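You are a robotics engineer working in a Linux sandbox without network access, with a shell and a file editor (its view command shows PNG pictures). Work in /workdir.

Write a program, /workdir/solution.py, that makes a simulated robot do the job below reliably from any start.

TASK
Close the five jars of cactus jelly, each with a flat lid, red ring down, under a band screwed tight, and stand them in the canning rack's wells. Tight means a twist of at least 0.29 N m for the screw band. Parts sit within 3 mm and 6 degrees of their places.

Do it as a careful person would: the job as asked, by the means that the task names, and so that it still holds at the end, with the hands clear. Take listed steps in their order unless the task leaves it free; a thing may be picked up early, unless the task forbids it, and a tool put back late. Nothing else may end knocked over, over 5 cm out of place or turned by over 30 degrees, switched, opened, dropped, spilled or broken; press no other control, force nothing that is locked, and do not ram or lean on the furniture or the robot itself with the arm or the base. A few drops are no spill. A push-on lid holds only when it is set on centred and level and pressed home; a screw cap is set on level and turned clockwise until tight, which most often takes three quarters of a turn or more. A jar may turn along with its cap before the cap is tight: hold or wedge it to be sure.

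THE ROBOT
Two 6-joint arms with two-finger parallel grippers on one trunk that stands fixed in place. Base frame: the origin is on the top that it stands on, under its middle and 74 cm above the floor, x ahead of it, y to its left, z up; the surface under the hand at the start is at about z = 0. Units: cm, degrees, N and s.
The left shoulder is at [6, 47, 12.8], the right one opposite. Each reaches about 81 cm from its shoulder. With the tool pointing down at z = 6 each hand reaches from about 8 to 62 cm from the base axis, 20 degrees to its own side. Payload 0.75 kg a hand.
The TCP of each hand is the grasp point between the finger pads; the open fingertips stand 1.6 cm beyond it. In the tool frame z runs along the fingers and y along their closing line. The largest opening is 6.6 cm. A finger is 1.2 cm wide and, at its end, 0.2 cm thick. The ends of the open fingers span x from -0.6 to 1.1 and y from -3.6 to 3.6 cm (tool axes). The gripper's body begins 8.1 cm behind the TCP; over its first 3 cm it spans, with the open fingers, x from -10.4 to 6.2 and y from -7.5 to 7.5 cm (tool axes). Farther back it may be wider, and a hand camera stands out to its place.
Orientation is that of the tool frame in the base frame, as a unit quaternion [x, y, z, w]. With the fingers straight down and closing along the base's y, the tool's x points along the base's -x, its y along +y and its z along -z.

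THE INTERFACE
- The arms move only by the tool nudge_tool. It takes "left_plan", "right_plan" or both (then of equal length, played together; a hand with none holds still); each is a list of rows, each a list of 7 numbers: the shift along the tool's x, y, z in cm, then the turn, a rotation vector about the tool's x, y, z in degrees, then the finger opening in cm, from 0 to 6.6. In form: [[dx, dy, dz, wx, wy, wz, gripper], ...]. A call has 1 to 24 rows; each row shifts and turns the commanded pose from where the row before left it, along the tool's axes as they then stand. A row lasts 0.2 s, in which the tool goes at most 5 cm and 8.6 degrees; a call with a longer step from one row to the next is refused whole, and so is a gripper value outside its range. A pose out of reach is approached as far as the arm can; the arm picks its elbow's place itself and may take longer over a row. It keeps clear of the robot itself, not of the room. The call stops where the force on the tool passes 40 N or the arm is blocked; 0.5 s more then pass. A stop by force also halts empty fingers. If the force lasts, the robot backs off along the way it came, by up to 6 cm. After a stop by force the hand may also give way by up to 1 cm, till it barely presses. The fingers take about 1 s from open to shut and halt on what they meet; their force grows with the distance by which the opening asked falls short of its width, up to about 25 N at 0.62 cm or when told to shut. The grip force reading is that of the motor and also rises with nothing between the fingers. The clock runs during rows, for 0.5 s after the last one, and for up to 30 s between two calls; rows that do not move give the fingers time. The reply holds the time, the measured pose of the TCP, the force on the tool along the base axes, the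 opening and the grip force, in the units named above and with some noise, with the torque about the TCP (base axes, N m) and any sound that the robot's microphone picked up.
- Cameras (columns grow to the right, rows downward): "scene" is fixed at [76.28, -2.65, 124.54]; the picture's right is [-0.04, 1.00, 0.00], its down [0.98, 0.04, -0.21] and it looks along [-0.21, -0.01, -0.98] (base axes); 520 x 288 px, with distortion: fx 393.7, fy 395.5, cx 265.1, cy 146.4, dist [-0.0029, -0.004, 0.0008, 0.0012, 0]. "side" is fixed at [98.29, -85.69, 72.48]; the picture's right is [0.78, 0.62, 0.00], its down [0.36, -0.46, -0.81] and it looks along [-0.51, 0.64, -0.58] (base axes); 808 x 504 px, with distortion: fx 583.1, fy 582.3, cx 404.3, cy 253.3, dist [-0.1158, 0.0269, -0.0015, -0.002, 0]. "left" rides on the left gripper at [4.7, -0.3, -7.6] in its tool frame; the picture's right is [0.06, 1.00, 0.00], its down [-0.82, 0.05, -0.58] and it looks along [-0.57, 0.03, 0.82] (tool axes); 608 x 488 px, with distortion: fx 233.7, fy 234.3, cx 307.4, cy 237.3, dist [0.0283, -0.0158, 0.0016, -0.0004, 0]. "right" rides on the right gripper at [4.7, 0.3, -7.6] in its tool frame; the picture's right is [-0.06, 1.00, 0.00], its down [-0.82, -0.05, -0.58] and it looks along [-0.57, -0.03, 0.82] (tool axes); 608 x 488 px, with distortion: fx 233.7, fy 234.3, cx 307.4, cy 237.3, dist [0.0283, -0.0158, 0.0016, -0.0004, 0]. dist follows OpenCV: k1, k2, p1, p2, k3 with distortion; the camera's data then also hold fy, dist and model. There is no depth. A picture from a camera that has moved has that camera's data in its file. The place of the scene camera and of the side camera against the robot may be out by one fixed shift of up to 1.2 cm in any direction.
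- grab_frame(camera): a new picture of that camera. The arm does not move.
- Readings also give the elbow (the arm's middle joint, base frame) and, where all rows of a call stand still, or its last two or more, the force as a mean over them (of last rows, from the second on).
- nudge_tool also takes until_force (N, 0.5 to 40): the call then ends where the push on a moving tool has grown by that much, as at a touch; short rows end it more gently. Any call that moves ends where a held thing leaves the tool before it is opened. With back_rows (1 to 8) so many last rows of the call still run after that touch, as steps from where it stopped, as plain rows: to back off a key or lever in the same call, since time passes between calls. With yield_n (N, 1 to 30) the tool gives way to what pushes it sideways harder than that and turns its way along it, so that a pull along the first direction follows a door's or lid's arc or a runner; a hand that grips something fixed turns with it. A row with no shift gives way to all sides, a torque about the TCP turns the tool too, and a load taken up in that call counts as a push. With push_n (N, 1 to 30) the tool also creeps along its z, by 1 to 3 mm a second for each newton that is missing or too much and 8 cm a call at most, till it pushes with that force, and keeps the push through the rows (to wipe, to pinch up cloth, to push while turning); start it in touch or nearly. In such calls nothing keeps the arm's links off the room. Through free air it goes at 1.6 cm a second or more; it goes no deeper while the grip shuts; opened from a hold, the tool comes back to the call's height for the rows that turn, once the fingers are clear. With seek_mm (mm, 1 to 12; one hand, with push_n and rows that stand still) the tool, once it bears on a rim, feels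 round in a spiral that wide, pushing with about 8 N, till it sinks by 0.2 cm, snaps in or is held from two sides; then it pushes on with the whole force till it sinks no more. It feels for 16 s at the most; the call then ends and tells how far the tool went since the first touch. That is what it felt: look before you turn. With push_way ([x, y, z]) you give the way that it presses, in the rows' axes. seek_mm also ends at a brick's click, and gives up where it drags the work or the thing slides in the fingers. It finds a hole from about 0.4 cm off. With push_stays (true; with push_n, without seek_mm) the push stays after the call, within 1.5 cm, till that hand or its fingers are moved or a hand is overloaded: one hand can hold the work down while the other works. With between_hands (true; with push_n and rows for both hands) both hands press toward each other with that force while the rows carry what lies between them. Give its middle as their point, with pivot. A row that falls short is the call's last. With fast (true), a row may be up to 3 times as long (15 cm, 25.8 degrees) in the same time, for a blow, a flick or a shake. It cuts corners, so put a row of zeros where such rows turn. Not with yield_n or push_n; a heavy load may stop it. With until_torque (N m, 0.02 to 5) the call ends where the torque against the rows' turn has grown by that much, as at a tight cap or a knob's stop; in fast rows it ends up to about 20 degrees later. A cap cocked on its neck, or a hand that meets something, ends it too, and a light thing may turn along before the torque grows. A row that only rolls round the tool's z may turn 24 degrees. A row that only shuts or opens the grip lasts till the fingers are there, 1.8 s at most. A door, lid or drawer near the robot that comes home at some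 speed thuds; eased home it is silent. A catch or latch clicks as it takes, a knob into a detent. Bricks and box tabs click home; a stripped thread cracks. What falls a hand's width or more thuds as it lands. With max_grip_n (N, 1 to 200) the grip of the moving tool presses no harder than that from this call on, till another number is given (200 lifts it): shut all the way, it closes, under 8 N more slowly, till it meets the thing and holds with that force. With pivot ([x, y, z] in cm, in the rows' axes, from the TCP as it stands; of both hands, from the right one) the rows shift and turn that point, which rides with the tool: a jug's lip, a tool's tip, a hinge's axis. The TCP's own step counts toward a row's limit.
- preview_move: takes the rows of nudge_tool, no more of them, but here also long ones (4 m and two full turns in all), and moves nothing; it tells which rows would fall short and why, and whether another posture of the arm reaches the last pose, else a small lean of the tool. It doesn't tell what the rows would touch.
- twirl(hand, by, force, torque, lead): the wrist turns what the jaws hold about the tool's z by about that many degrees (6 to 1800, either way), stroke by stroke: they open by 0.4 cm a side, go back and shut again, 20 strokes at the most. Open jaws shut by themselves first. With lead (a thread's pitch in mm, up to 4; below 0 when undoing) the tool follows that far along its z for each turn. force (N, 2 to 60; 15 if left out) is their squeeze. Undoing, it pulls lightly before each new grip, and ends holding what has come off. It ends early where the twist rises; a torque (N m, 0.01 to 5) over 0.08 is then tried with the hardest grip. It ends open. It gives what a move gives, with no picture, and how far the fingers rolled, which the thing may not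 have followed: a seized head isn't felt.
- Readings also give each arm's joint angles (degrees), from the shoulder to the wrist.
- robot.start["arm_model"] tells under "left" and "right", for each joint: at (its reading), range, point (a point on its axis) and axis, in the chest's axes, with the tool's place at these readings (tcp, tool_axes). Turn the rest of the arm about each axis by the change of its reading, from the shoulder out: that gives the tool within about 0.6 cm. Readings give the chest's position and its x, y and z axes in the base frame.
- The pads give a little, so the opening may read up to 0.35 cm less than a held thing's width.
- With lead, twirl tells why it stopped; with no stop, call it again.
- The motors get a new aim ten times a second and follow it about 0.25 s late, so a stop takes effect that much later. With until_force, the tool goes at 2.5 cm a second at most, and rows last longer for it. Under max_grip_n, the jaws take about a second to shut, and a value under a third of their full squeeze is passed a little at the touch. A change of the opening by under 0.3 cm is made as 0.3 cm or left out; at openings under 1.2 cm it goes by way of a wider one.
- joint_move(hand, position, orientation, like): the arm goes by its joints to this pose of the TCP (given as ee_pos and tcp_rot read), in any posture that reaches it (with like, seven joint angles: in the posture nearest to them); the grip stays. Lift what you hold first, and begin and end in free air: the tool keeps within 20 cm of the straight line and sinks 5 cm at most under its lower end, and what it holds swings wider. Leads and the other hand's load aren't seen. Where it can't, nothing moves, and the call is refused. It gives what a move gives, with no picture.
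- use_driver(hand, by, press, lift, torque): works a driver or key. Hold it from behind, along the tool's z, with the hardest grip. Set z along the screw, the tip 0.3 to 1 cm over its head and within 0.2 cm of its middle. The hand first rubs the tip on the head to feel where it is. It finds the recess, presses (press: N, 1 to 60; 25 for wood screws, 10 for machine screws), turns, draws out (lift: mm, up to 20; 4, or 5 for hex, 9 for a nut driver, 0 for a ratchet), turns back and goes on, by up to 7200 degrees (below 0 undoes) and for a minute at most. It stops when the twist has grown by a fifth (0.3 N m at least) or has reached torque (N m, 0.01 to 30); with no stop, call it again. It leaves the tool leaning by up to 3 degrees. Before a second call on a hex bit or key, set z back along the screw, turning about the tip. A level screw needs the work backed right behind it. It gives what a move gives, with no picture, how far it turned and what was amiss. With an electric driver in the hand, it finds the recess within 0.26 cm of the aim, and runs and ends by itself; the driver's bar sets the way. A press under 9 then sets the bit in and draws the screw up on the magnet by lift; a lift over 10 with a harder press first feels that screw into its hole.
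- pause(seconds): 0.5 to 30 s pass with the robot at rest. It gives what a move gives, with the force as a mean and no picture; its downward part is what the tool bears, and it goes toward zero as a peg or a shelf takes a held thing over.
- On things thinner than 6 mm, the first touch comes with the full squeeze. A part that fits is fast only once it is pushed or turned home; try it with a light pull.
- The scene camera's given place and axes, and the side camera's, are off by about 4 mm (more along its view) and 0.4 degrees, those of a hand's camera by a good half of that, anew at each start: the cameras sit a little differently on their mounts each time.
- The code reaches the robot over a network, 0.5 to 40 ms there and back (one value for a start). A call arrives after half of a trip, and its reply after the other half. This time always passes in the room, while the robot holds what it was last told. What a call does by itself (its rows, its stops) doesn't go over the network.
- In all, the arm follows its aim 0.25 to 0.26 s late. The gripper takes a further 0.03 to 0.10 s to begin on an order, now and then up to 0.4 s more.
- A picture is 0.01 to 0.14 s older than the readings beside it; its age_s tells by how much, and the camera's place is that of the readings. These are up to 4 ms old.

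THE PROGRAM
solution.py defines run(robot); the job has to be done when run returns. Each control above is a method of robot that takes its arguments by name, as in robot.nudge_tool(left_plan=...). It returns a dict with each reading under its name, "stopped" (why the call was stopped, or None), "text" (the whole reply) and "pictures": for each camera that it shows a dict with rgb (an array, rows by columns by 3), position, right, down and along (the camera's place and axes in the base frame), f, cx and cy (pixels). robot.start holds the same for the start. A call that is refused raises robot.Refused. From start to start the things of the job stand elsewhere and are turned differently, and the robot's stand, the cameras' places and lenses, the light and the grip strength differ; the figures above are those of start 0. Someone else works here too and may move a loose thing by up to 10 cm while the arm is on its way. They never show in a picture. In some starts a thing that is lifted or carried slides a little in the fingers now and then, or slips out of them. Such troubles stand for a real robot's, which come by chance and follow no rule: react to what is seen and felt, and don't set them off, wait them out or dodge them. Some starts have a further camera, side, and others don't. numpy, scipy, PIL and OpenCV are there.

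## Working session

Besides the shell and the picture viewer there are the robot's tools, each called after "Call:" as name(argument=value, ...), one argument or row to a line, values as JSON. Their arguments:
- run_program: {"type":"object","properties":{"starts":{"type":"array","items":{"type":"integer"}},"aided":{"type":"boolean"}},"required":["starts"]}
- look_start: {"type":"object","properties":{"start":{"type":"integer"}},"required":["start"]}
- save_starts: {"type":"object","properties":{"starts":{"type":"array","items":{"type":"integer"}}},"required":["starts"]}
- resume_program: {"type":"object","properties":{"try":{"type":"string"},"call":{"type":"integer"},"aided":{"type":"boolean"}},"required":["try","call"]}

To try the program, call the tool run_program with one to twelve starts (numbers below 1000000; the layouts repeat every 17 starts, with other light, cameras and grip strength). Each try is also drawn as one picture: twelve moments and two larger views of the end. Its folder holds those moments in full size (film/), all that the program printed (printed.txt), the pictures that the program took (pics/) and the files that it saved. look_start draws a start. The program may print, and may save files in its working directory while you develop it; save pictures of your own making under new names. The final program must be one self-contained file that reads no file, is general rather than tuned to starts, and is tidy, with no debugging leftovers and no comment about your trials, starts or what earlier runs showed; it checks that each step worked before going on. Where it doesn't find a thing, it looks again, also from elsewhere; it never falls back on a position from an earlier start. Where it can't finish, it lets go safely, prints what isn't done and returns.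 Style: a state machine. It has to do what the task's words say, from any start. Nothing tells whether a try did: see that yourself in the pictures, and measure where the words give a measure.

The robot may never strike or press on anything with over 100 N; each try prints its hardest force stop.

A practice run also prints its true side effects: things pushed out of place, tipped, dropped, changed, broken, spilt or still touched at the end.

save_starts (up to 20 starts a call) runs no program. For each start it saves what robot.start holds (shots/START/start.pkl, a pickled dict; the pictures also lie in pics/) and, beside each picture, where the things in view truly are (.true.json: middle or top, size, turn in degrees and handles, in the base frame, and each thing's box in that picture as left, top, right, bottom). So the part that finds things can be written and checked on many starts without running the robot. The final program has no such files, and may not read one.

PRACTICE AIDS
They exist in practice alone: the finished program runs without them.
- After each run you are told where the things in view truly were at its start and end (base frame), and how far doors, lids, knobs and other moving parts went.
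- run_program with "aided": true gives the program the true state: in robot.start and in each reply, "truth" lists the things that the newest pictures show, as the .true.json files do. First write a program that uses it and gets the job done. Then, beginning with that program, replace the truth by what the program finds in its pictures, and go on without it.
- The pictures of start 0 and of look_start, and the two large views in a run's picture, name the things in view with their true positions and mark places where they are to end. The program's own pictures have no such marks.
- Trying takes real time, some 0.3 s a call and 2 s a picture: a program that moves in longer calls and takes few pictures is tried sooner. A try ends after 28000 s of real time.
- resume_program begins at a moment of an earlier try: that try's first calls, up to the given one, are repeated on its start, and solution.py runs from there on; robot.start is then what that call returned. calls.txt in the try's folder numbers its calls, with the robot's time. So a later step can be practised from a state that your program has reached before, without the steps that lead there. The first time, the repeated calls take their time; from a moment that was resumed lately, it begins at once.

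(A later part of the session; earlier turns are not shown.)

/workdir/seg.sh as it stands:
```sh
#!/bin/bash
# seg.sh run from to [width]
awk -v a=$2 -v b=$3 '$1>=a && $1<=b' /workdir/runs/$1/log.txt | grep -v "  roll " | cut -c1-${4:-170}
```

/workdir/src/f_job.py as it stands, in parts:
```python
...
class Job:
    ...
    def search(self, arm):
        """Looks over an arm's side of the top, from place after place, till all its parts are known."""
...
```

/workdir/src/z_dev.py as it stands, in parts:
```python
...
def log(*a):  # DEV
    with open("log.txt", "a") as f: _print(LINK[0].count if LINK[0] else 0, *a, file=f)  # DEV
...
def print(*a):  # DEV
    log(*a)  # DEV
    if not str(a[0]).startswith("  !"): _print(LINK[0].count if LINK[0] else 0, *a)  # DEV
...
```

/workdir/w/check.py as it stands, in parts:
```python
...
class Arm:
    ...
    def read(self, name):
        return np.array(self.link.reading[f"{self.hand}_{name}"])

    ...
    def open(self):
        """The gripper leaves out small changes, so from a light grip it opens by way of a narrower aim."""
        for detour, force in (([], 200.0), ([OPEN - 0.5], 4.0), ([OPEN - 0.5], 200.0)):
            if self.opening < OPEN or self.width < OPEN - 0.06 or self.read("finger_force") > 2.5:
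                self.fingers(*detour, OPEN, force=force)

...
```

```bash
cd /workdir && python - <<'E'
import glob,re
for f in sorted(glob.glob('runs/*/log.txt')):
    L=open(f).read().split('\n')
    for i,l in enumerate(L):
        m=re.search(r'examine lid \[\s*([-\d.]+)\s+([-\d.]+)\s+([-\d.]+)',l)
        if m and float(m.group(3))<2.0 and '095_start22' not in f:
            print(f[5:-8], l[:150]); 
            for k in L[i+1:i+4]:
                if '==' in k: break
                print('     ',k[:130])
E
```

```text
062_start1 765 examine lid [65.35 20.06 -0.73] lean 3.6 q 0.16 1.00 | true [66.6, 17.8, 1.7] d [-1.24  2.25 -2.61] tilt 11
      765 Trouble: the lid is not where it was
062_start1 1123 examine lid [48.8  11.   -1.37] lean 4.7 q 0.17 1.00 | true [48.9, 9.2, 1.2] d [-0.11  1.79 -2.75] tilt 3
      1123 Trouble: the lid is not where it was
062_start3 158 examine lid [51.3  21.02  1.68] lean 7.7 q 0.25 1.00 | true [50.5, 21.7, 2.2] d [ 0.78 -0.68 -0.69] tilt 20
      158 Trouble: the lid is not where it was
062_start3 180 examine lid [51.39 21.38  1.65] lean 8.5 q 0.25 1.00 | true [50.5, 21.7, 2.2] d [ 0.86 -0.32 -0.73] tilt 20
      180 Trouble: the lid is not where it was
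062_start3 212 examine lid [52.28 21.42  0.79] lean 5.4 q 0.21 1.00 | true [50.5, 21.7, 2.2] d [ 1.76 -0.27 -1.59] tilt 20
      212 Trouble: the lid is not where it was
062_start8 1188 examine lid [46.15 34.48  1.53] lean 0.2 q 0.75 1.00 | true [45.9, 34.8, 1.2] d [ 0.25 -0.32  0.15] tilt 0
      1195 examine lid [46.18 34.49  1.49] lean 0.4 q 0.75 1.00 | true [45.9, 34.8, 1.2] d [ 0.28 -0.31  0.11] tilt 0
      1196   ! stop 1196 ['left_ee_pos: [44.13, 34.72, 2.66]', 'left_contact_force: [4.2, -0.7, 2.1]', 'left_gripper_width: 6.6', 'left_
      1196 Trouble: stopped in row 4 (left hand): the force on the tool passed its limit at 42 N (the readings are from after the stop)
062_start8 1195 examine lid [46.18 34.49  1.49] lean 0.4 q 0.75 1.00 | true [45.9, 34.8, 1.2] d [ 0.28 -0.31  0.11] tilt 0
      1196   ! stop 1196 ['left_ee_pos: [44.13, 34.72, 2.66]', 'left_contact_force: [4.2, -0.7, 2.1]', 'left_gripper_width: 6.6', 'left_
      1196 Trouble: stopped in row 4 (left hand): the force on the tool passed its limit at 42 N (the readings are from after the stop)
062_start8 1233 examine lid [46.17 34.5   1.52] lean 0.2 q 0.87 1.00 | true [45.9, 34.8, 1.2] d [ 0.27 -0.3   0.14] tilt 0
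      1240 examine lid [46.18 34.49  1.47] lean 0.3 q 0.84 1.00 | true [45.9, 34.8, 1.2] d [ 0.28 -0.31  0.09] tilt 0
      1241   ! stop 1241 ['left_ee_pos: [44.81, 36.02, 2.62]', 'left_contact_force: [5.9, -1.3, 2.4]', 'left_gripper_width: 6.6', 'left_
      1241 Trouble: stopped in row 5 (left hand): the force on the tool passed its limit at 40 N (the readings are from after the stop)
062_start8 1240 examine lid [46.18 34.49  1.47] lean 0.3 q 0.84 1.00 | true [45.9, 34.8, 1.2] d [ 0.28 -0.31  0.09] tilt 0
      1241   ! stop 1241 ['left_ee_pos: [44.81, 36.02, 2.62]', 'left_contact_force: [5.9, -1.3, 2.4]', 'left_gripper_width: 6.6', 'left_
      1241 Trouble: stopped in row 5 (left hand): the force on the tool passed its limit at 40 N (the readings are from after the stop)
062_start8 1282 examine lid [46.2  34.48  1.52] lean 0.7 q 0.84 1.00 | true [45.9, 34.8, 1.2] d [ 0.29 -0.32  0.14] tilt 0
      1289 examine lid [46.21 34.5   1.51] lean 0.2 q 0.71 1.00 | true [45.9, 34.8, 1.2] d [ 0.31 -0.3   0.13] tilt 0
      1290   ! stop 1290 ['left_ee_pos: [44.76, 35.15, 2.64]', 'left_contact_force: [-0.6, 0.5, 1.0]', 'left_gripper_width: 6.6', 'left_
      1290 Trouble: stopped in row 5 (left hand): the force on the tool passed its limit at 40 N (the readings are from after the stop)
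062_start8 1289 examine lid [46.21 34.5   1.51] lean 0.2 q 0.71 1.00 | true [45.9, 34.8, 1.2] d [ 0.31 -0.3   0.13] tilt 0
      1290   ! stop 1290 ['left_ee_pos: [44.76, 35.15, 2.64]', 'left_contact_force: [-0.6, 0.5, 1.0]', 'left_gripper_width: 6.6', 'left_
      1290 Trouble: stopped in row 5 (left hand): the force on the tool passed its limit at 40 N (the readings are from after the stop)
062_start8 1327 examine lid [46.21 34.48  1.47] lean 0.8 q 0.87 1.00 | true [45.9, 34.8, 1.2] d [ 0.31 -0.33  0.09] tilt 0
      1333 examine lid [46.22 34.48  1.51] lean 0.2 q 0.71 1.00 | true [45.9, 34.8, 1.2] d [ 0.32 -0.32  0.13] tilt 0
      1339   ! stop 1339 ['left_ee_pos: [45.24, 35.2, 2.67]', 'left_contact_force: [-0.8, -0.5, 0.2]', 'left_gripper_width: 6.6', 'left_
      1339 Trouble: stopped in row 1 (left hand): the force on the tool passed its limit at 41 N (the readings are from after the stop)
062_start8 1333 examine lid [46.22 34.48  1.51] lean 0.2 q 0.71 1.00 | true [45.9, 34.8, 1.2] d [ 0.32 -0.32  0.13] tilt 0
      1339   ! stop 1339 ['left_ee_pos: [45.24, 35.2, 2.67]', 'left_contact_force: [-0.8, -0.5, 0.2]', 'left_gripper_width: 6.6', 'left_
      1339 Trouble: stopped in row 1 (left hand): the force on the tool passed its limit at 41 N (the readings are from after the stop)
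062_start8 1380 examine lid [46.31 34.57  1.54] lean 0.5 q 0.79 1.00 | true [46.1, 34.9, 1.2] d [ 0.21 -0.33  0.16] tilt 0
      1387 examine lid [46.33 34.56  1.54] lean 0.2 q 0.75 1.00 | true [46.1, 34.9, 1.2] d [ 0.23 -0.34  0.16] tilt 0
      1393 hold lid q 0.79 0.95 moved [ 0.68 -0.37 -0.03] 0.3 w 6.43 11.3 ahead/up [0.76 0.16]
      1393 hold lid [46.9  34.84  2.96] lean 1.3 q 0.79 0.95 | true [46.6, 35.1, 2.6] d [ 0.29 -0.26  0.18] tilt 1
062_start8 1387 examine lid [46.33 34.56  1.54] lean 0.2 q 0.75 1.00 | true [46.1, 34.9, 1.2] d [ 0.23 -0.34  0.16] tilt 0
      1393 hold lid q 0.79 0.95 moved [ 0.68 -0.37 -0.03] 0.3 w 6.43 11.3 ahead/up [0.76 0.16]
      1393 hold lid [46.9  34.84  2.96] lean 1.3 q 0.79 0.95 | true [46.6, 35.1, 2.6] d [ 0.29 -0.26  0.18] tilt 1
062_start8 1682 examine lid [45.91 34.48  1.53] lean 0.6 q 0.79 1.00 | true [45.6, 34.8, 1.2] d [ 0.31 -0.33  0.15] tilt 0
      1689 examine lid [45.94 34.5   1.5 ] lean 0.2 q 0.71 1.00 | true [45.7, 34.8, 1.2] d [ 0.24 -0.3   0.12] tilt 0
      1690   ! stop 1690 ['left_ee_pos: [43.86, 35.5, 2.66]', 'left_contact_force: [4.8, -1.8, 2.6]', 'left_gripper_width: 6.6', 'left_e
      1690 Trouble: stopped in row 5 (left hand): the force on the tool passed its limit at 41 N (the readings are from after the stop)
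062_start8 1689 examine lid [45.94 34.5   1.5 ] lean 0.2 q 0.71 1.00 | true [45.7, 34.8, 1.2] d [ 0.24 -0.3   0.12] tilt 0
      1690   ! stop 1690 ['left_ee_pos: [43.86, 35.5, 2.66]', 'left_contact_force: [4.8, -1.8, 2.6]', 'left_gripper_width: 6.6', 'left_e
      1690 Trouble: stopped in row 5 (left hand): the force on the tool passed its limit at 41 N (the readings are from after the stop)
062_start8 1727 examine lid [45.92 34.45  1.49] lean 0.5 q 0.86 1.00 | true [45.7, 34.8, 1.2] d [ 0.22 -0.35  0.11] tilt 0
      1730 examine lid [45.94 34.5   1.51] lean 0.2 q 0.71 1.00 | true [45.7, 34.8, 1.2] d [ 0.24 -0.3   0.13] tilt 0
      1739 hold lid q 0.69 0.95 moved [ 0.53 -0.02  0.02] 0.3 w 6.43 10.5 ahead/up [0.72 0.18]
      1739 hold lid [46.5  34.41  3.23] lean 0.6 q 0.69 0.95 | true [46.2, 34.7, 2.9] d [ 0.3  -0.3   0.15] tilt 0
062_start8 1730 examine lid [45.94 34.5   1.51] lean 0.2 q 0.71 1.00 | true [45.7, 34.8, 1.2] d [ 0.24 -0.3   0.13] tilt 0
      1739 hold lid q 0.69 0.95 moved [ 0.53 -0.02  0.02] 0.3 w 6.43 10.5 ahead/up [0.72 0.18]
      1739 hold lid [46.5  34.41  3.23] lean 0.6 q 0.69 0.95 | true [46.2, 34.7, 2.9] d [ 0.3  -0.3   0.15] tilt 0
062_start8 1919 examine lid [46.29 34.53  1.51] lean 0.2 q 0.81 1.00 | true [46.0, 34.8, 1.2] d [ 0.29 -0.27  0.13] tilt 0
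      1922 examine lid [46.31 34.54  1.54] lean 0.4 q 0.79 1.00 | true [46.0, 34.8, 1.2] d [ 0.31 -0.26  0.16] tilt 0
      1927   ! stop 1927 ['left_ee_pos: [45.24, 34.92, 3.94]', 'left_contact_force: [-2.6, 0.4, -0.6]', 'left_gripper_width: 6.19', 'lef
      1927 Trouble: stopped in row 4 (left hand): the held thing left the tool
062_start8 1922 examine lid [46.31 34.54  1.54] lean 0.4 q 0.79 1.00 | true [46.0, 34.8, 1.2] d [ 0.31 -0.26  0.16] tilt 0
      1927   ! stop 1927 ['left_ee_pos: [45.24, 34.92, 3.94]', 'left_contact_force: [-2.6, 0.4, -0.6]', 'left_gripper_width: 6.19', 'lef
      1927 Trouble: stopped in row 4 (left hand): the held thing left the tool
062_start8 1966 examine lid [45.99  4.6   0.68] lean 5.9 q 0.31 1.00 | true [45.7, 4.9, 0.8] d [ 0.28 -0.28 -0.3 ] tilt 169
      1966 Trouble: the lid is not where it was
062_start8 2004 examine lid [46.98 34.71  1.49] lean 0.8 q 0.84 1.00 | true [46.7, 35.0, 1.2] d [ 0.28 -0.29  0.11] tilt 0
      2011 examine lid [47.02 34.69  1.49] lean 0.3 q 0.71 1.00 | true [46.7, 35.0, 1.2] d [ 0.32 -0.31  0.11] tilt 0
      2018 hold lid q 0.72 0.95 moved [ 0.7 -0.1  0. ] 0.3 w 6.46 13.3 ahead/up [0.57 0.15]
      2018 hold lid [47.22 34.68  2.8 ] lean 2.6 q 0.72 0.95 | true [47.0, 35.0, 2.4] d [ 0.21 -0.32  0.22] tilt 2
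062_start8 2011 examine lid [47.02 34.69  1.49] lean 0.3 q 0.71 1.00 | true [46.7, 35.0, 1.2] d [ 0.32 -0.31  0.11] tilt 0
      2018 hold lid q 0.72 0.95 moved [ 0.7 -0.1  0. ] 0.3 w 6.46 13.3 ahead/up [0.57 0.15]
      2018 hold lid [47.22 34.68  2.8 ] lean 2.6 q 0.72 0.95 | true [47.0, 35.0, 2.4] d [ 0.21 -0.32  0.22] tilt 2
074_start6 346 examine lid [50.4  25.38 -1.14] lean 5.2 q 0.14 1.00 | true [49.2, 30.6, 6.1] d [ 1.21 -5.24 -7.42] tilt 6
      346 Trouble: the lid is not where it was
074_start6 482 examine lid [63.02 22.84 -1.08] lean 0.8 q 0.14 1.00 | true [62.0, 23.5, 2.4] d [ 1.02 -0.66 -3.66] tilt 0
      482 new lid [62.13 11.89  2.46] lean 0.6 q 0.61 0.91 | true [61.9, 13.1, 2.4] d [ 0.23 -1.21 -0.12] tilt 0
      482 Trouble: the lid is not where it was
080_start14 629 examine lid [33.6  11.34  0.89] lean 6.6 q 0.70 1.00 | true [33.8, 11.2, 0.4] d [-0.19  0.12  0.31] tilt 6
      629   ! little room left -0.06
      629 Trouble: the left hand has no room to take the next part
080_start14 668 examine lid [33.62 11.37  0.89] lean 6.4 q 0.73 1.00 | true [33.8, 11.2, 0.4] d [-0.18  0.15  0.31] tilt 6
      668   ! little room left -0.01
      668 Trouble: the left hand has no room to take the next part
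080_start14 735 examine lid [33.57 11.34  0.93] lean 6.3 q 0.75 1.00 | true [33.8, 11.2, 0.4] d [-0.23  0.12  0.35] tilt 6
      735   ! little room left -0.06
      735 Trouble: the left hand has no room to take the next part
080_start14 812 examine lid [33.6  11.37  0.91] lean 6.2 q 0.80 1.00 | true [33.8, 11.2, 0.4] d [-0.2   0.16  0.34] tilt 6
      812   ! little room left 0.01
      818 at [ 0.85 -0.81  1.36] [ 7.6 -7.7 11.2]
      819 w 5.72
080_start9 603 examine lid [28.86 22.63  1.32] lean 8.5 q 0.73 1.00 | true [28.9, 22.3, 0.9] d [-0.01  0.32  0.24] tilt 9
      603   ! little room left -0.15
      603 Trouble: the left hand has no room to take the next part
080_start9 710 examine lid [28.84 22.64  1.35] lean 8.5 q 0.64 1.00 | true [28.9, 22.3, 0.9] d [-0.03  0.34  0.27] tilt 9
      710   ! little room left -0.05
      710 Trouble: the left hand has no room to take the next part
093_start220 449 examine lid [42.55 21.61  1.45] lean 0.4 q 0.70 1.00 | true [42.3, 21.4, 1.2] d [0.25 0.21 0.07] tilt 0
      455 at [ 0.52 -0.06  0.34] [ 6.7 -3.7  0.9]
      458 hold lid q 0.56 0.97 moved [ 0.01  0.1  -0.01] 0.7 w 6.26 7.1 ahead/up [-1.26  0.19] True
      458 hold lid [41.94 21.77  3.7 ] lean 1.6 q 0.56 0.97 | true [41.5, 21.6, 3.4] d [0.43 0.17 0.12] tilt 1
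```

```bash
cd /workdir && sed -n 1,75p src/b_vision.py; cat ld.py
```

```text
# ---------------------------------------------------------------- pictures

GREY, RED, GOLD, JELLY = range(4)
ALL, NEAR, FAR, WALL, FOOT = 0, 1, -1, 2, 3

# Radius and height of each kind of part.
BULK = {"lid": (3.36, 0.3), "band": (3.7, 1.65), "jar": (3.4, 9.6), "closed jar": (3.7, 10.02), "lying jar": (3.4, 9.6),
        "lying closed jar": (3.5, 10.02), "puck": (1.8, 1.3), "plate": (12.3, 0.8), "well": (3.95, 3.85), "arm's foot": (7.5, 17.0)}

# The edges of each part, from the middle of its top: radius, height, rounding (of a wall: its length),
# the side of the part that shows it, channel, sign of the outward step.
EDGES = {
    "lid": [(3.36, -0.03, 0.0, ALL, GREY, 0), (2.86, 0.0, 0.0, ALL, GREY, 0), (2.57, -0.08, 0.0, ALL, GREY, 0),
            (1.22, -0.08, 0.0, ALL, GREY, 0), (0.97, -0.06, 0.0, ALL, GREY, 0)],
    "band": [(2.81, 0.0, 0.0, ALL, GREY, 0), (2.80, -0.05, 0.0, NEAR, GOLD, 1),
             (3.29, -0.17, 0.30, FAR, GOLD, -1), (3.53, -1.42, 0.10, NEAR, GOLD, -1)],
    "jar": [(2.82, 0.0, 0.0, NEAR, RED, -1), (2.83, -0.70, 0.0, FAR, RED, -1),
            (3.20, -0.54, 0.0, NEAR, GREY, 0), (3.20, 0.0, 0.0, FAR, GREY, 0)],
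    "lying jar": [(3.05, -2.4, 6.2, WALL, JELLY, -1), (3.05, -8.85, 0.0, FOOT, JELLY, -1), (2.85, -0.7, 0.0, NEAR, JELLY, 0),
                  (3.2, -0.54, 0.0, NEAR, GREY, 0), (3.2, 0.0, 0.0, NEAR, GREY, 0)],
    "closed jar": [(3.55, -1.65, 0.0, NEAR, GOLD, 0), (3.29, -0.30, 0.30, NEAR, GOLD, 0), (3.55, -0.4, 1.0, WALL, GOLD, -1)],
    "lying closed jar": [(3.05, -2.8, 6.2, WALL, JELLY, -1), (3.05, -9.27, 0.0, FOOT, JELLY, -1), (3.55, -1.65, 0.0, NEAR, GOLD, 0),
                         (3.5, -0.1, 0.0, NEAR, GOLD, 0), (3.55, -0.3, 1.2, WALL, GOLD, -1)],
    "jar's foot": [(2.95, 0.0, 0.0, ALL, GREY, 0)],
    "well": [(3.75, 0.0, 0.18, ALL, GREY, 0), (3.75, 0.0, -0.18, ALL, GREY, 0)],
}
# The edges that a jar shows from the side, counted from its foot.
FLANK = [(3.41, 6.0, 5.0, WALL, GREY, 0), (3.1, 6.0, 5.0, WALL, GREY, 0), (3.1, 6.0, 5.0, WALL, RED, -1),
         (3.1, 0.75, 0.0, NEAR, GREY, 0), (3.1, 0.75, 0.0, NEAR, RED, -1), (2.7, 0.7, 0.7, NEAR, GREY, 0)]

PLATE_RADIUS = 10.2

# A finger in the tool frame, y counted outward from its pad.
TIP_Z, TIP_FRONT, TIP_BACK, TIP_THICK = 1.56, -0.09, 0.88, 0.21
FRONT_EDGE, BACK_EDGE = np.array([-1.09, 0.30, -3.0]), np.array([0.30, 0.64, -1.5])
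PAD, HEEL = np.array([0.4, 0.0, TIP_Z]), np.array([TIP_BACK, 0.0, TIP_Z])
# The open fingertips are too close for a jar, but the fingers' back edges spread: here they fit its neck, and its band.
WAIST, ROOT = np.array([1.28, 0.0, -0.44]), np.array([1.88, 0.0, -3.44])
BLADE = np.array([0.7, 0.0, -0.44])  # and here they take its body


def jelly_share(colours):
    """Even behind the glass's reflections, jelly is less green than wood, board or label."""
    r, g, b = np.moveaxis(colours, -1, 0)
    return np.clip((r + b - 2 * g) / (r + b + 2 * g + 60) / 0.1 - 0.2, 0, 1)


class Shot:
    """A picture and the pose of its camera."""

    def __init__(self, picture):
        self.image = np.asarray(picture["rgb"], np.float32)
        self.origin = np.array(picture["position"], float)
        u, _, v = np.linalg.svd(np.array([picture["right"], picture["down"], picture["along"]], float))
        self.axes = u @ v
        self.focal = np.array([picture["f"], picture.get("fy", picture["f"])], float)
        self.middle = np.array([picture["cx"], picture["cy"]], float)
        self.dist = np.array(picture.get("dist", [0.0] * 5), float)
        self.clear = np.zeros(self.image.shape[:2], np.uint8)
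        self.clear[3:-3, 3:-3] = 1
        self.slope_cache = {}

    def copy(self):
        """The same picture, with a mask of its own."""
        twin = copy.copy(self)
        twin.clear = self.clear.copy()
        return twin

    def move(self, shift, rotation):
        self.origin = rotation @ self.origin + shift
        self.axes = self.axes @ rotation.T

    def project(self, points):
        q = (np.asarray(points, float) - self.origin) @ self.axes.T
from lib import *; import builtins; print=builtins.print
import glob,json,os
def folder(run): return '/workdir/runs/'+run if os.path.isdir('/workdir/runs/'+run) else sorted(glob.glob('/workdir/runs/%s*'%run))[0]
def job_of(run,call=None):
    d=folder(run); calls=sorted(int(f.split('_')[-1][:-4]) for f in glob.glob(d+'/state_*.pkl'))
    return pickle.load(open(d+'/state_%d.pkl'%(calls[-1] if call is None else call),'rb'))[0]
def shots_of(run,job=None,want=None):
    """count -> shot"""
    d=folder(run); out={}
    pics=[f for f in sorted(glob.glob(d+'/pics/*.png'),key=lambda f:int(os.path.basename(f).split('_')[0])) if not os.path.basename(f).startswith('000_')]
    grabs=[int(l.split()[0]) for l in open(d+'/calls.txt') if 'grab_frame' in l][-len(pics):]
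    by=dict(zip(grabs,pics))
    for count,hand,origin,axes,tool,q,width,focal,middle,dist,held in pickle.load(open(d+'/shots.pkl','rb')):
        if count not in by or want and not want(count,held): continue
        f=by[count]; assert hand in f,(f,hand)
        sh=Shot(dict(rgb=cv2.imread(f)[...,::-1],position=origin,right=axes[0],down=axes[1],along=axes[2],f=focal[0],fy=focal[1],cx=middle[0],cy=middle[1],dist=dist))
        sh.tool,sh.q,sh.hand,sh.width,sh.file=tool,q,hand,width,f; sh.held=held and Part(*held)
        sh.hide_fingers(*tool,width)
        if job: getattr(job,hand).place(sh)
        out[count]=sh
    return out
def canvas(sh,zoom=1): return cv2.resize(np.ascontiguousarray(sh.image[...,::-1]).astype(np.uint8),None,fx=zoom,fy=zoom,interpolation=cv2.INTER_CUBIC)
def dots(im,sh,pts,zoom=1,col=(0,255,0)):
    for p in (sh.project(pts)+.5)*zoom-.5:
        if np.abs(p).max()<5000: cv2.circle(im,(int(p[0]*16),int(p[1]*16)),20,col,-1,8,4)
def sheet(ims,cols,name='w/a.png'):
    H=max(i.shape[0] for i in ims);W=max(i.shape[1] for i in ims)
    out=np.zeros((H*((len(ims)+cols-1)//cols),W*cols,3),np.uint8)
    for k,i in enumerate(ims): out[k//cols*H:k//cols*H+i.shape[0],k%cols*W:k%cols*W+i.shape[1]]=i
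    cv2.imwrite('/workdir/'+name,out)
```

```bash
cd /workdir && ./seg.sh 095_start231 915 1070 200; ./seg.sh 095_start236 96 165 200
```

```text
917 twists [0.24 0.37 0.51 0.55] 0.11543021354162611 [-0.13  0.22  0.  ]
917 Band 4 has taken a twist of 0.42 N m.
917 == inspect_station t 1479 real 2413
920 work shows band off 0.16 rise 0.28 lean 0.6
920 top band [39.16 12.05 11.13] lean 0.6 q 0.72 1.00 
920 == inspect_closed_jar t 1482 real 2418
922 work shows band off 0.01 rise 0.30 lean 0.3
922 top band [39.16 12.04 11.15] lean 0.3 q 0.73 1.00 
922 plan [('0.44', 1, 'l', 62), ('0.55', 2, 'l', 44)]
922 == take_closed_jar t 1484 real 2424
924 well 1 [56.45 -2.2   3.65] moved [-0.   -0.04  0.  ] [ 0.   -0.    0.17] {1: 0.53}
928 closed [ 0.03  0.01 -0.01] q 0.70 0.83
930 closed [-0.08 -0.02 -0.01] q 0.48 0.84
934 at [ 0.06 -0.05  0.04] [ 0.8 -2.6  3.8]
936   ! stop 936 ['left_ee_pos: [44.39, 11.37, 14.2]', 'left_contact_force: [-0.6, 1.0, 0.3]', 'left_gripper_width: 4.98', 'left_elbow: [13.32, 36.29, 40.51]', "left joints allow a turn about the tool
936 Trouble: stopped in row 8 (left hand): the held thing left the tool
936 == regroup t 1508 real 2452
938 == next_step t 1512 real 2454
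938 == find_work t 1512 real 2454
942 found lying closed jar [52.31  9.56  4.5 ] lean 90.0 q 0.51 1.00 
942 == stand_up t 1519 real 2464
944 lying lying closed jar [52.29  9.79  4.5 ] lean 90.0 q 0.54 1.00 
944 == take_by_body t 1523 real 2467
944 grip [ 0. -5.  0.] -8.481305296987795 2.278737968440448
946 lying lying closed jar [52.39 10.01  4.5 ] lean 90.0 q 0.50 1.00 
960 foot [-0.11  0.05  0.3 ] 0.6206896551724138 0.725
960      lying closed jar [52.39 10.01  4.5 ] lean 90.0 q 0.50 1.00 
963 gripped lying closed jar [52.39 10.01  4.5 ] lean 90.0 q 0.50 1.00 
964 == bring_jar t 1549 real 2510
964 route 0.0 False 4 1.26
966 slanted closed jar [44.54  9.04 13.03] lean 39.2 q 0.00 0.00 
969 swivel [ 0.23 -0.07  0.32] [ 7.  -7.2 -2.4] 6.24 7.7
969 swivel closed jar [38.79 11.57 11.02] lean 0.0 q 0.00 0.00 
970 swivel [ 0.17 -0.04  0.4 ] [ 5.3 -5.7 -1.3] 6.3 7.1
970 swivel closed jar [38.79 11.57 11.02] lean 0.0 q 0.00 0.00 
971 swivel [ 0.16 -0.03  0.48] [ 4.7 -5.  -0.7] 6.34 8.2
971 swivel closed jar [38.79 11.57 11.02] lean 0.0 q 0.00 0.00 
974 upright closed jar [38.79 11.57 11.02] lean 0.0 q 0.00 0.00 
974 == next_step t 1574 real 2560
974 == inspect_closed_jar t 1574 real 2560
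977 work shows band off 0.79 rise 0.57 lean 0.1
977 top band [39.2  10.9  11.17] lean 0.1 q 0.73 1.00 
977 plan [('0.59', 1, 'l', 70), ('0.55', 2, 'l', 44)]
977 == take_closed_jar t 1580 real 2571
979 well 1 [56.47 -2.17  3.65] moved [0.02 0.03 0.  ] [0.   0.   0.17] {1: 0.57}
983 closed [ 0.05 -0.01  0.08] q 0.57 0.78
986 closed [-0.12 -0.06  0.03] q 0.54 0.69
998 at [ 0.02 -0.01  0.15] [ 0.4 -1.9  4.1]
1000 == stow t 1612 real 2608
1000   ! little room left 0.77
1000 route 6.2 True 16 0.40
1013   ! stop 1013 ['left_ee_pos: [49.63, 2.01, 11.69]', 'left_contact_force: [-0.8, 0.5, -0.7]', 'left_gripper_width: 5.0', 'left_elbow: [21.31, 34.11, 36.0]', "left joints allow a turn about the too
1013 Trouble: stopped in row 5 (left hand): the held thing left the tool
1013 == regroup t 1648 real 2687
1015 == next_step t 1651 real 2690
1015 == find_work t 1651 real 2690
1027   ! tight route left -0.11
1050 == next_step t 1716 real 2766
1050 == inspect_closed_jar t 1716 real 2766
1054 Trouble: the jar in work is not seen
1054 == regroup t 1722 real 2773
1054 == next_step t 1722 real 2773
1054 == find_work t 1722 real 2773
106 at [-0.01 -0.14 -0.15] [-0.1  0.4  1.7]
109 hold jar q 0.12 0.63 moved [0.18 0.28 0.57] 7.9 w 6.32 0.1 ahead/up [-1.4   2.44] True
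109 hold jar q 0.13 0.50 moved [-0.04  0.06  1.06] 8.2 w 6.32 0.1 ahead/up [-1.71  2.93] True
109 == bring_jar t 189 real 286
109 route 6.2 False 4 1.23
110   ! stop 110 ['right_ee_pos: [47.73, -21.88, 14.37]', 'right_contact_force: [-0.7, 0.5, 1.3]', 'right_gripper_width: 4.99', 'right_elbow: [13.9, -43.68, 42.21]', "right joints allow a turn about t
110 Trouble: stopped in row 1 (right hand): the held thing left the tool
110 == regroup t 191 real 289
112 == next_step t 194 real 294
112 == find_work t 194 real 294
112 == put_aside t 194 real 294
115 hold lid q 0.59 0.90 moved [-0.75  0.02 -0.03] 1.9 w 6.03 7.5 ahead/up [-2.08  1.07] True
115 hold lid [45.73 29.36  5.24] lean 2.1 q 0.59 0.90 
123 == next_step t 212 real 342
123 == find_work t 212 real 342
129 == next_step t 223 real 359
129 == inspect_station t 223 real 359
134 Trouble: the jar in work is not seen
134 == regroup t 232 real 369
134 == next_step t 232 real 369
134 == find_work t 232 real 369
148 == next_step t 260 real 408
148 == inspect_station t 260 real 408
152 Trouble: the jar in work is not seen
152 == regroup t 268 real 419
152 == next_step t 268 real 419
152 == find_work t 268 real 419
156 == next_step t 276 real 435
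156 == inspect_station t 276 real 435
160 Trouble: the jar in work is not seen
160 == regroup t 284 real 444
160 == next_step t 284 real 444
160 == find_work t 284 real 444
```

```bash
cd /workdir && sed -n 75,260p src/b_vision.py
```

```text
        q = (np.asarray(points, float) - self.origin) @ self.axes.T
        depth = np.maximum(q[..., 2], 0.05)
        x, y = q[..., 0] / depth, q[..., 1] / depth
        r = np.minimum(x * x + y * y, 3.0)
        k1, k2, p1, p2, k3 = self.dist
        gain = 1 + r * (k1 + r * (k2 + r * k3))
        bent = [x * gain + 2 * p1 * x * y + p2 * (r + 2 * x * x), y * gain + p1 * (r + 2 * y * y) + 2 * p2 * x * y]
        return np.stack(bent, -1) * self.focal + self.middle

    def ray(self, pixels):
        lens = np.array([[self.focal[0], 0, self.middle[0]], [0, self.focal[1], self.middle[1]], [0, 0, 1]])
        q = cv2.undistortPoints(np.asarray(pixels, float).reshape(-1, 1, 2), lens, self.dist).reshape(-1, 2)
        return unit(np.c_[q, np.ones(len(q))] @ self.axes)

    def depth(self, point):
        return float((point - self.origin) @ self.axes[2])

    @staticmethod
    def pick(layer, pixels, mode=cv2.INTER_LINEAR):
        grid = np.asarray(pixels, np.float32)
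        grid = grid if grid.ndim == 3 else grid.reshape(-1, 1, 2)
        return cv2.remap(layer, grid, None, mode).reshape(np.shape(pixels)[:-1] + layer.shape[2:])

    def shows(self, pixels):
        return self.pick(self.clear, pixels, cv2.INTER_NEAREST) > 0

    def colours(self, points):
        pixels = self.project(points)
        return self.pick(self.image, pixels)[self.shows(pixels)]

    def slopes(self, channel, blur):
        """The channel's gradient, along columns and along rows."""
        if (channel, blur) not in self.slope_cache:
            image = cv2.GaussianBlur(self.image, (0, 0), blur)
            r, g, b = np.moveaxis(image, 2, 0)
            if channel == GREY:
                layer = np.dstack([90 * np.log((r + g + b) / 3 + 50), 260 * (r - b) / (r + b + 60)])
            elif channel == JELLY:
                layer = 60 * jelly_share(image)
            elif channel == RED:
                layer = 150 * (r - g) / (r + g + 30)
            else:
                layer = 200 * ((r + g) / 2 - b) / ((r + g) / 2 + b + 40)
            gain = max(1.0, blur) / 8
            self.slope_cache[channel, blur] = [cv2.Sobel(layer, -1, i, 1 - i) * gain for i in (1, 0)]
        return self.slope_cache[channel, blur]

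    def edge_strength(self, pixels, outward, channel, sign, blur):
        """How sharply the channel steps across an edge at these pixels (points by samples)."""
        gx, gy = (self.pick(layer, pixels) for layer in self.slopes(channel, blur))
        nx, ny = outward[:, None, 0].astype(np.float32), outward[:, None, 1].astype(np.float32)
        if channel == GREY:
            nx, ny = nx[..., None], ny[..., None]
        across, along = gx * nx + gy * ny, gx * ny - gy * nx
        if channel == GREY:
            return np.linalg.norm(across, axis=-1) - 0.7 * np.linalg.norm(along, axis=-1)
        return (sign * across if sign else np.abs(across)) - 0.7 * np.abs(along)

    def hide(self, points, margin=0):
        """Marks the outline of these points as not to be read."""
        hull = cv2.convexHull(np.clip(self.project(points), -4000, 4000).astype(np.int32))
        cv2.fillConvexPoly(self.clear, hull, 0)
        if margin:
            cv2.polylines(self.clear, [hull], True, 0, 2 * margin)

    def hide_ahead(self, points, margin):
        """The same for a thing that may reach round behind the camera."""
        ahead = points[unit(points - self.origin) @ self.axes[2] > 0.45]
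        if len(ahead) > 2:
            self.hide(ahead, margin)

    def hide_fingers(self, position, axes, opening):
        front, back = np.array([TIP_FRONT, 0, TIP_Z]), np.array([TIP_BACK, 0, TIP_Z])
        outer = back + [0, TIP_THICK, 0]
        blade = [front, back, outer, front + 2.4 * FRONT_EDGE, outer + 3.2 * BACK_EDGE, [-2.0, 3.0, -5.6]]
        root = list(itertools.product((-2.0, 2.35), (0.75, 4.4), (-3.3, -6.5)))
        for part, side in itertools.product((blade, root), (1, -1)):
            self.hide(position + ((np.array(part) + [0, opening / 2, 0]) * [1, side, 1]) @ axes.T, 4)
        palm = np.array(list(itertools.product((-8.0, -1.5), (-6.0, 6.0), (-6.3, -7.5))))
        self.hide(position + palm @ axes.T)


def best_along(strength, steps):
    """For each row of samples, where its peak lies, and how high it is."""
    rows = np.arange(len(strength))
    i = np.clip(strength.argmax(1), 1, len(steps) - 2)
    before, peak, after = strength[rows, i - 1], strength[rows, i], strength[rows, i + 1]
    bend = np.minimum(before - 2 * peak + after, -1e-6)
    where = steps[i] + np.clip(0.5 * (before - after) / bend, -1, 1) * (steps[1] - steps[0])
    return where, np.where((peak >= before) & (peak >= after), peak, 0.0)


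def finger_edges(opening):
    """Points on the fingers' outline as the hand camera sees it, and the way it runs there."""
    front, back = np.array([TIP_FRONT, opening / 2, TIP_Z]), np.array([TIP_BACK, opening / 2, TIP_Z])
    long, short = np.linspace(0.12, 1, 10)[:, None], np.linspace(0.2, 0.8, 6)[:, None]
    points = np.vstack([back + [0, TIP_THICK, 0] + long * BACK_EDGE, back + short * (front - back),
                        front + long * FRONT_EDGE])
    ways = np.vstack([0 * long + BACK_EDGE, 0 * short + back - front, 0 * long - FRONT_EDGE])
    return np.vstack([points, points * [1, -1, 1]]), np.vstack([ways, ways * [-1, 1, -1]])


def plate_edges(feet):
    """The same for the front halves of the octagonal plates that the arms stand on."""
    outward = np.repeat([heading(angle) for angle in range(-90, 91, 45)], 9, 0)
    ways = cross(UP, outward)
    points = PLATE_RADIUS * outward + np.tile(np.linspace(-3.2, 3.2, 9), 5)[:, None] * ways
    return np.vstack([points + at_height(foot, 0.0) for foot in feet]), np.vstack([ways] * len(feet))


def camera_error(shot, points, ways, spans, most_roll=0.0):
    """A camera's true shift and roll, and how well they fit; told by edges of the robot, sought so many pixels wide."""
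    def seen(points, error):
        return shot.project((points - shot.origin - error[:3]) @ turn(shot.axes[2], most_roll * error[3]) + shot.origin)

    light = cv2.GaussianBlur(np.log(shot.image.mean(2) + 30), (0, 0), 0.7)
    error = np.zeros(4)
    for span in spans:
        pixels = seen(points, error)
        along = unit(seen(points + 0.01 * ways, error) - pixels)
        outward = np.c_[along[:, 1], -along[:, 0]]
        steps = np.arange(-span, span + 0.1, 0.5)
        line = pixels[:, None] + steps[:, None] * outward[:, None]
        rise = shot.pick(light, line + 0.5 * outward[:, None]) - shot.pick(light, line - 0.5 * outward[:, None])
        where, height = best_along(np.sign(rise.sum()) * rise, steps)
        found, good = pixels + where[:, None] * outward, (height > 0.05) & shot.shows(pixels)

        def misfit(x):
            return np.sum((seen(points, x) - found) * outward, 1)[good]

        error = least_squares(lambda x: np.r_[span / 3 * np.arctan(misfit(x) * 3 / span), x], error).x
    return error[:3], most_roll * error[3], float(np.sum(np.abs(misfit(error)) < 0.8) / len(points))


class Part:
    """A round part: the middle of its top, its axis, and how well it fitted the picture that it was seen in."""

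    def __init__(self, kind, centre, normal=UP, quality=0.0, shown=0.0):
        self.kind, self.centre, self.normal = kind, np.array(centre, float), np.array(normal, float)
        self.quality, self.shown = quality, shown

    @property
    def lean(self):
        return angle_between(self.normal, UP)

    @property
    def foot(self):
        return self.centre - BULK[self.kind][1] * self.normal

    @property
    def middle(self):
        return (self.centre + self.foot) / 2

    def moved(self, shift, rotation):
        return Part(self.kind, rotation @ self.centre + shift, rotation @ self.normal, self.quality, self.shown)

    def outline(self):
        radius, height = BULK[self.kind]
        levels = np.linspace(self.centre, self.foot, int(height / 3) + 2)
        return (levels[:, None] + radius * spokes(self.normal, 16)).reshape(-1, 3)

    def distance(self, points):
        radius, height = BULK[self.kind]
        along = (points - self.centre) @ self.normal
        out = np.linalg.norm(points - self.centre - along[:, None] * self.normal, axis=1) - radius
        return beyond(np.c_[out, np.abs(along + height / 2) - height / 2])


def beyond(excess):
    """The distance from a solid, given how far points lie beyond each pair of its faces."""
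    return np.linalg.norm(np.maximum(excess, 0), axis=1) + np.minimum(excess.max(1), 0)


def edges_of(kind, from_side=False):
    flank = FLANK if kind == "closed jar" or kind == "jar" and from_side else []
    return EDGES[kind] + [(radius, height - BULK[kind][1], *rest) for radius, height, *rest in flank]


def edge_points(shot, edge, centre, normal, count):
    radius, height, rounding, side = edge[:4]
    if side == WALL:
        toward = cross(cross(normal, shot.origin - centre), normal)
        angle = np.degrees(np.arccos(min(radius / size(toward), 1)))
        out = np.repeat([turn(normal, sign * angle) @ unit(toward) for sign in (1, -1)], int(count * rounding / 20) + 3, 0)
        heights = np.tile(np.linspace(height, height - rounding, len(out) // 2), 2)[:, None]
        along = np.sign(cross(out, toward) @ normal)[:, None] * normal
```

```bash
cd /workdir && sed -n 260,427p src/b_vision.py; cat src/d_find.py
```

```text
        along = np.sign(cross(out, toward) @ normal)[:, None] * normal
        return centre + heights * normal + radius * out, along, np.full(len(out), angle > 30)
    out = spokes(normal, count)
    along = cross(normal, out)
    points = centre + height * normal + radius * out
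    sight = unit(shot.origin - points)
    if rounding:
        points = points + rounding * unit(cross(along, sight)) * np.sign(sight @ normal)[:, None]
    facing = np.sum(out * sight, 1) * (sight @ normal if side == FOOT else 1)
    return points, along, np.ones(count, bool) if side == ALL else side * facing > 0


def edge_pixels(shot, edge, centre, normal, count):
    points, along, facing = edge_points(shot, edge, centre, normal, count)
    pixels = shot.project(points)
    way = unit(shot.project(points + 0.01 * along) - pixels)
    outward = np.c_[way[:, 1], -way[:, 0]]
    return points, pixels, outward * np.sign(np.sum(outward * (pixels - pixels.mean(0)))), facing


def agreement(shot, edges, drawn, place, blur):
    """How well drawn edges agree with the picture in each of many trials; place gives their pixels in these."""
    total, count, whole = 0.0, 0.0, 0
    for edge, (points, pixels, outward, facing) in zip(edges, drawn):
        if facing.any():
            at = place(points[facing, None], pixels[facing, None]).astype(np.float32)
            strength, shown = np.maximum(shot.edge_strength(at, outward[facing], *edge[4:], blur), 0), shot.shows(at)
            total, count, whole = total + np.sum(shown * strength / (strength + 4), 0), count + shown.sum(0), whole + facing.sum()
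    return np.atleast_1d(total / (count + 0.25 * whole + 1e-6))


def slide_search(shot, edges, centre, normal, reach, deep):
    """Slides the part's edges over the picture, by up to reach cm across and deep cm in depth."""
    depth = shot.depth(centre)
    span = max(2.0, reach * shot.focal[0] / depth)
    step = max(1.0, span / 14)
    blur = 0.8 if step < 1.3 else 1.4 if step < 2.4 else 2.2
    grid = np.arange(-span, span + 0.01, step)
    shifts = np.array([s for s in itertools.product(grid, grid) if np.hypot(*s) <= span + 0.01])
    growth = max(edge[0] for edge in edges) * shot.focal[0] / depth * deep / depth
    pivot, best = shot.project(centre), (-1.0, None, None)
    drawn = [edge_pixels(shot, edge, centre, normal, int(14 * edge[0]) + 4) for edge in edges]
    for scale in 1 + np.linspace(-1, 1, 2 * int(np.ceil(growth / step)) + 1) * deep / depth:
        score = agreement(shot, edges, drawn, lambda _, pixels: pivot + (pixels - pivot) * scale + shifts, blur)
        if score.max() > best[0]:
            best = (score.max(), shifts[score.argmax()], scale)
    ray = shot.ray(pivot + best[1])[0]
    return shot.origin + ray * depth / best[2] / (ray @ shot.axes[2])


def locate_held(shot, held, slide, swivel):
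    """Fits a part that is held, given in tool axes. Between the fingers it can only slide (cm) and swivel (degrees)."""
    (p, r), edges, pivot = shot.tool, edges_of(held.kind, True), PAD if held.kind == "band" else WAIST
    if held.kind != "band":
        held = held.moved(-EY * (held.centre + held.normal * ((pivot - held.centre) @ held.normal))[1], np.eye(3))
    sideways = unit(cross(EY, held.normal))
    for axis, span, far in ((EY, swivel, slide), (sideways, swivel / 3, 0.45), (EY, swivel / 2, slide / 2), (sideways, 4, 0.15)):
        slides, trials = box((-far, far), (0, 0), (-far, far), 0.15), []
        for angle in 2.0 * np.arange(-(span // 2), span // 2 + 1):
            part = held.moved(pivot - turn(axis, angle) @ pivot, turn(axis, angle))
            drawn = [edge_pixels(shot, edge, p + r @ part.centre, r @ part.normal, int(10 * edge[0]) + 4) for edge in edges]
            score = agreement(shot, edges, drawn, lambda points, _: shot.project(points + slides @ r.T), 2.2)
            score = score - 0.02 * np.linalg.norm(slides, axis=1) - 0.001 * abs(angle)
            trials.append((score.max(), part.moved(slides[score.argmax()], np.eye(3))))
        held = max(trials, key=lambda trial: trial[0])[1]
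    return locate(shot, held.kind, p + r @ held.centre, r @ held.normal, 0.0, 0.1, 2.0, True).moved(-r.T @ p, r.T)


def find_edges(shot, edges, centre, normal, span):
    """Points of the part's edges in view: place, outward way in the picture, the real edge's offset, its strength."""
    steps, found, whole = np.arange(-span - 0.5, span + 0.6, 0.5), [], 0
    for edge in edges:
        points, pixels, outward, facing = edge_pixels(shot, edge, centre, normal, int(26 * edge[0]) + 4)
        strength = shot.edge_strength(pixels[:, None] + steps[:, None] * outward[:, None], outward, *edge[4:], 0.8)
        found.append(np.column_stack([points, outward, *best_along(strength, steps)])[facing & shot.shows(pixels)])
        whole += facing.sum()
    shot.edge_ids = np.concatenate([[i] * len(f) for i, f in enumerate(found)])  # DEV
    found = np.vstack(found)
    return found[:, :3], found[:, 3:5], found[:, 5], found[:, 6], len(found) / max(whole, 1)


def locate(shot, kind, centre, normal=UP, reach=1.0, deep=0.5, lean=3.0, from_side=False):
    """Fits a part near a guess; reach, deep (cm) and lean (degrees) tell how far off the guess may be."""
    edges, centre, normal = edges_of(kind, from_side), np.array(centre, float), unit(np.array(normal, float))
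    if shot.depth(centre) < 4:
        return Part(kind, centre, normal)
    guess, sight, tips, slack = centre, unit(centre - shot.origin), spokes(normal, 4)[:2], max(deep, 0.05)
    while reach > 0.12:
        centre = slide_search(shot, edges, centre, normal, reach, deep)
        reach, deep = reach / 4, deep / 2
    prior = np.vstack([np.r_[0.4 * sight / slack, 0, 0], np.eye(5)[3:] * 1.5 / lean, np.eye(5)[:3] * 0.3])
    for span in (2.5, 2.5, 2.0, 1.5, 1.5):
        points, outward, offset, strength, shown = find_edges(shot, edges, centre, normal, span)
        if np.sum(strength > 1.2) < 15:
            return Part(kind, centre, normal, 0.0, shown)
        pixels = shot.project(points)
        moves = np.sum((shot.project(points + 0.01 * np.eye(3)[:, None]) - pixels) * outward, 2).T / 0.01
        arms = (points - centre) * RADIAN
        rows = np.c_[moves, (arms @ normal)[:, None] * (moves @ tips.T) - (arms @ tips.T) * (moves @ normal)[:, None]]
        drift = np.r_[prior[:3] @ np.r_[guess - centre, -(tips @ normal) / RADIAN], 0, 0, 0]
        sure, x = np.where(strength > 1.2, np.abs(strength) / (np.abs(strength) + 3), 0), np.zeros(5)
        for scale in np.array([4, 2, 1, 1, 1]) * span / 4:
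            weighted = rows.T * sure / (1 + ((rows @ x - offset) / scale) ** 2)
            x = np.linalg.solve(weighted @ rows + prior.T @ prior, weighted @ offset + prior.T @ drift)
        centre, normal = centre + x[:3], unit(normal + RADIAN * x[3:] @ tips)
    return Part(kind, centre, normal, np.mean((sure > 0) & (np.abs(rows @ x - offset) < 0.7)), shown)


def locate_tilted(shot, part):
    """A part that has fitted poorly may lie at a slant."""
    def merit(fit):
        return fit.quality * min(fit.shown + 0.4, 1) + 0.05 * (fit is part)

    best = part
    for slant, count, enough in ((15, 6, 0.58), (30, 9, 0.4)):
        if best.quality < enough:
            normals = [turn(axis, slant) @ part.normal for axis in spokes(part.normal, count)]
            best = max([best, *(locate(shot, part.kind, part.centre, normal, 0.8, 1.2, 12.0) for normal in normals)], key=merit)
    return best


def draw(shot, kind, seen, canvas, zoom=1, corner=(0, 0), colour=(0, 255, 0)):  # DEV
    for edge in edges_of(kind, True):  # DEV
        _, pixels, _, facing = edge_pixels(shot, edge, seen.centre, seen.normal, 40)  # DEV
        for p in ((pixels - corner + 0.5) * zoom - 0.5)[facing & shot.shows(pixels)]:  # DEV
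            cv2.circle(canvas, (int(p[0] * 16), int(p[1] * 16)), 12, colour, -1, 8, 4)  # DEV


def ground_plan(shot, height, reach, scale=5):
    """The picture laid out on a level plane round the camera's foot: the plane's points and their pixels."""
    steps = np.arange(-reach, reach, 1 / scale)
    x, y = np.meshgrid(steps + shot.origin[0], steps + shot.origin[1], indexing="ij")
    points = np.dstack([x, y, np.full_like(x, height)])
    pixels = shot.project(points)
    pixels[unit(points - shot.origin) @ shot.axes[2] < 0.52] = -10
    return points, pixels


def round_things(shot, height, reach, most=14):
    """Where rings about as wide as a jar's mouth show, if they lie at this height."""
    points, pixels = ground_plan(shot, height, reach)
    shown = cv2.erode(shot.shows(pixels).astype(np.float32), np.ones((3, 3)))
    r, g, b = np.moveaxis(cv2.GaussianBlur(shot.pick(shot.image, pixels), (0, 0), 0.7), 2, 0)
    tensor = 0
    for layer in (90 * np.log((r + g + b) / 3 + 50), 260 * (r - b) / (r + b + 60), 150 * (r - g) / (r + g + 30)):
        tensor = tensor + (cv2.Sobel(layer, -1, 1, 0) + 1j * cv2.Sobel(layer, -1, 0, 1)) ** 2 / 64
    tensor = shown * tensor / (np.abs(tensor) + 9)
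    steps = np.arange(-22, 23) / 5
    offset = steps + 1j * steps[:, None]
    ring = np.exp(-((np.abs(offset) - 3.1) / 0.6) ** 2).astype(np.float32)
    radial = (ring * np.exp(2j * np.angle(offset))).astype(np.complex64)
    score = sum(cv2.filter2D(np.ascontiguousarray(part(tensor), np.float32), -1, part(radial).copy()) for part in (np.real, np.imag))
    score = score / (0.7 * cv2.filter2D(shown, -1, ring) + 0.3 * ring.sum())
    peaks = (score == cv2.dilate(score, np.ones((21, 21)))) & (score > 0.2)
    order = np.argsort(-score[peaks])[:most]
    return points[peaks][order], score[peaks][order]


def colour_shares(shot, centre, normal, radii):
    """The shares of red, gold and grey on circles round a point."""
    colours = shot.colours(centre + np.multiply.outer(radii, spokes(normal, 36)).reshape(-1, 3))
    if len(colours) < 10:
        return 0.0, 0.0, 0.0
    r, g, b = colours.T + 4
    red = (g < 0.55 * r) & (b > 0.75 * g)
    gold = (b < 0.56 * g) & (g > 0.6 * r)
    grey = np.minimum(b, g) > 0.62 * r
    return red.mean(), gold.mean(), grey.mean()


# ---------------------------------------------------------------- finding the parts

USUAL_TOP = {"lid": 2.58, "band": 2.65, "jar": 10.6}


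def kind_by_colour(shot, centre, normal=UP):
    red, _, grey = colour_shares(shot, centre, normal, [0.6, 1.4, 2.1])
    _, gold_rim, grey_rim = colour_shares(shot, centre, normal, [3.0, 3.2, 3.4])
    if gold_rim > 0.35:
        return "band"
    if red > 0.15:
        return "jar"
    return "lid" if min(grey, grey_rim) > 0.5 else None


def parts_in(shot, kinds, height, rough=False):
    """The parts of these kinds that a picture shows with their tops near a height. Rough, while its tilt is unknown."""
    found = []
    for centre, score in zip(*round_things(shot, height, 36)):
        kind, distance = kind_by_colour(shot, centre), size(centre - shot.origin)
        if score > 0.45 and kind in kinds:
            part = locate(shot, kind, centre, UP, 1.0, 0.1 * distance if rough else 1.6, 8.0)
            part = part if rough or distance > 30 else locate_tilted(shot, part)
            if part.quality > (0.48 if kind == "jar" else 0.35) and part.shown > 0.4:
                found.append(part)
    return found


def mouth_shows(shot, jar):
    """A jar's mouth has a pale rim or a golden band, while the wood shows through its foot."""
    out, closed = spokes(jar.normal, 36), jar.kind == "lying closed jar"
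    back, radius = (0.85, 3.55) if closed else (0.27, 3.2)
    r, g, b = shot.colours((jar.centre - back * jar.normal + radius * out)[out @ unit(shot.origin - jar.centre) > 0.4]).T
    return np.median(1 - b / (1.6 * g + 6) if closed else b / (r + 15)) if len(r) > 2 else 0.7


def locate_lying(shot, kind, middle, yaw, floor, reach):
    """Fits a jar that lies on its side, by its middle and the heading of its mouth."""
    radius, height = BULK[kind]
    for reach, deep, lean in ((reach, 0.6, 10.0), (0.5, 0.1, 3.0), (0.0, 0.1, 3.0)):
        jar = locate(shot, kind, middle + height / 2 * heading(yaw), heading(yaw), reach, deep, lean)
        middle, yaw = on_plane(shot, jar.middle, floor + radius), bearing(jar.normal)
    return Part(kind, middle + height / 2 * heading(yaw), heading(yaw), jar.quality, jar.shown)


def lying_jars_in(shot, kind, floor):
    """Patches of jelly are tried as jars on their sides, turned every way. floor gives the height under a point."""
    points, pixels = ground_plan(shot, BULK[kind][0], 26, 2)
    jelly = cv2.GaussianBlur(np.float32(jelly_share(shot.pick(shot.image, pixels)) > 0.8) * shot.shows(pixels), (0, 0), 6)
    found = []
    for middle in points[(jelly == cv2.dilate(jelly, np.ones((13, 13)))) & (jelly > 0.2)]:
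        fits = [locate_lying(shot, kind, middle, yaw, floor(middle), 3.5) for yaw in range(0, 360, 20)]
        jar = max(fits, key=lambda fit: fit.quality * fit.shown)
        ways = [jar, locate_lying(shot, kind, jar.middle, bearing(-jar.normal), floor(middle), 0.6)]
        found.append(max(ways, key=lambda way: mouth_shows(shot, way) + 0.3 * way.quality))
    return [jar for jar in found if jar.quality > 0.43 and jar.shown > 0.55]


def on_plane(shot, point, height):
    """Where the line of sight through a point meets a level plane."""
    way = point - shot.origin
    return shot.origin + way * (height - shot.origin[2]) / way[2]


def adjust(arm, shots, kinds):
    """Calibrates an arm by pictures of the parts as they lie."""
    places = {}
    for rough in (True, False):
        arm.model.sightings = []
        for shot in shots:
            arm.place(shot)
            for part in parts_in(shot, kinds, USUAL_TOP[kinds[0]], rough):
                at = on_plane(shot, part.centre, USUAL_TOP[part.kind])
                near = [key for key in places if key[0] == part.kind and apart(places[key], at) < 4.5]
                if part.shown > 0.6 and size(at - shot.origin) < (33 if rough else 38):
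                    arm.note(shot, near[0] if near else (part.kind, at.tobytes()), [np.nan, np.nan, at[2]], part)
            if rough and arm.model.sightings:
                places = arm.model.calibrate()
    if len(arm.model.sightings) < 6:
        raise Trouble(f"the {arm.hand} camera sees too few parts to be calibrated")
    arm.model.calibrate()
```

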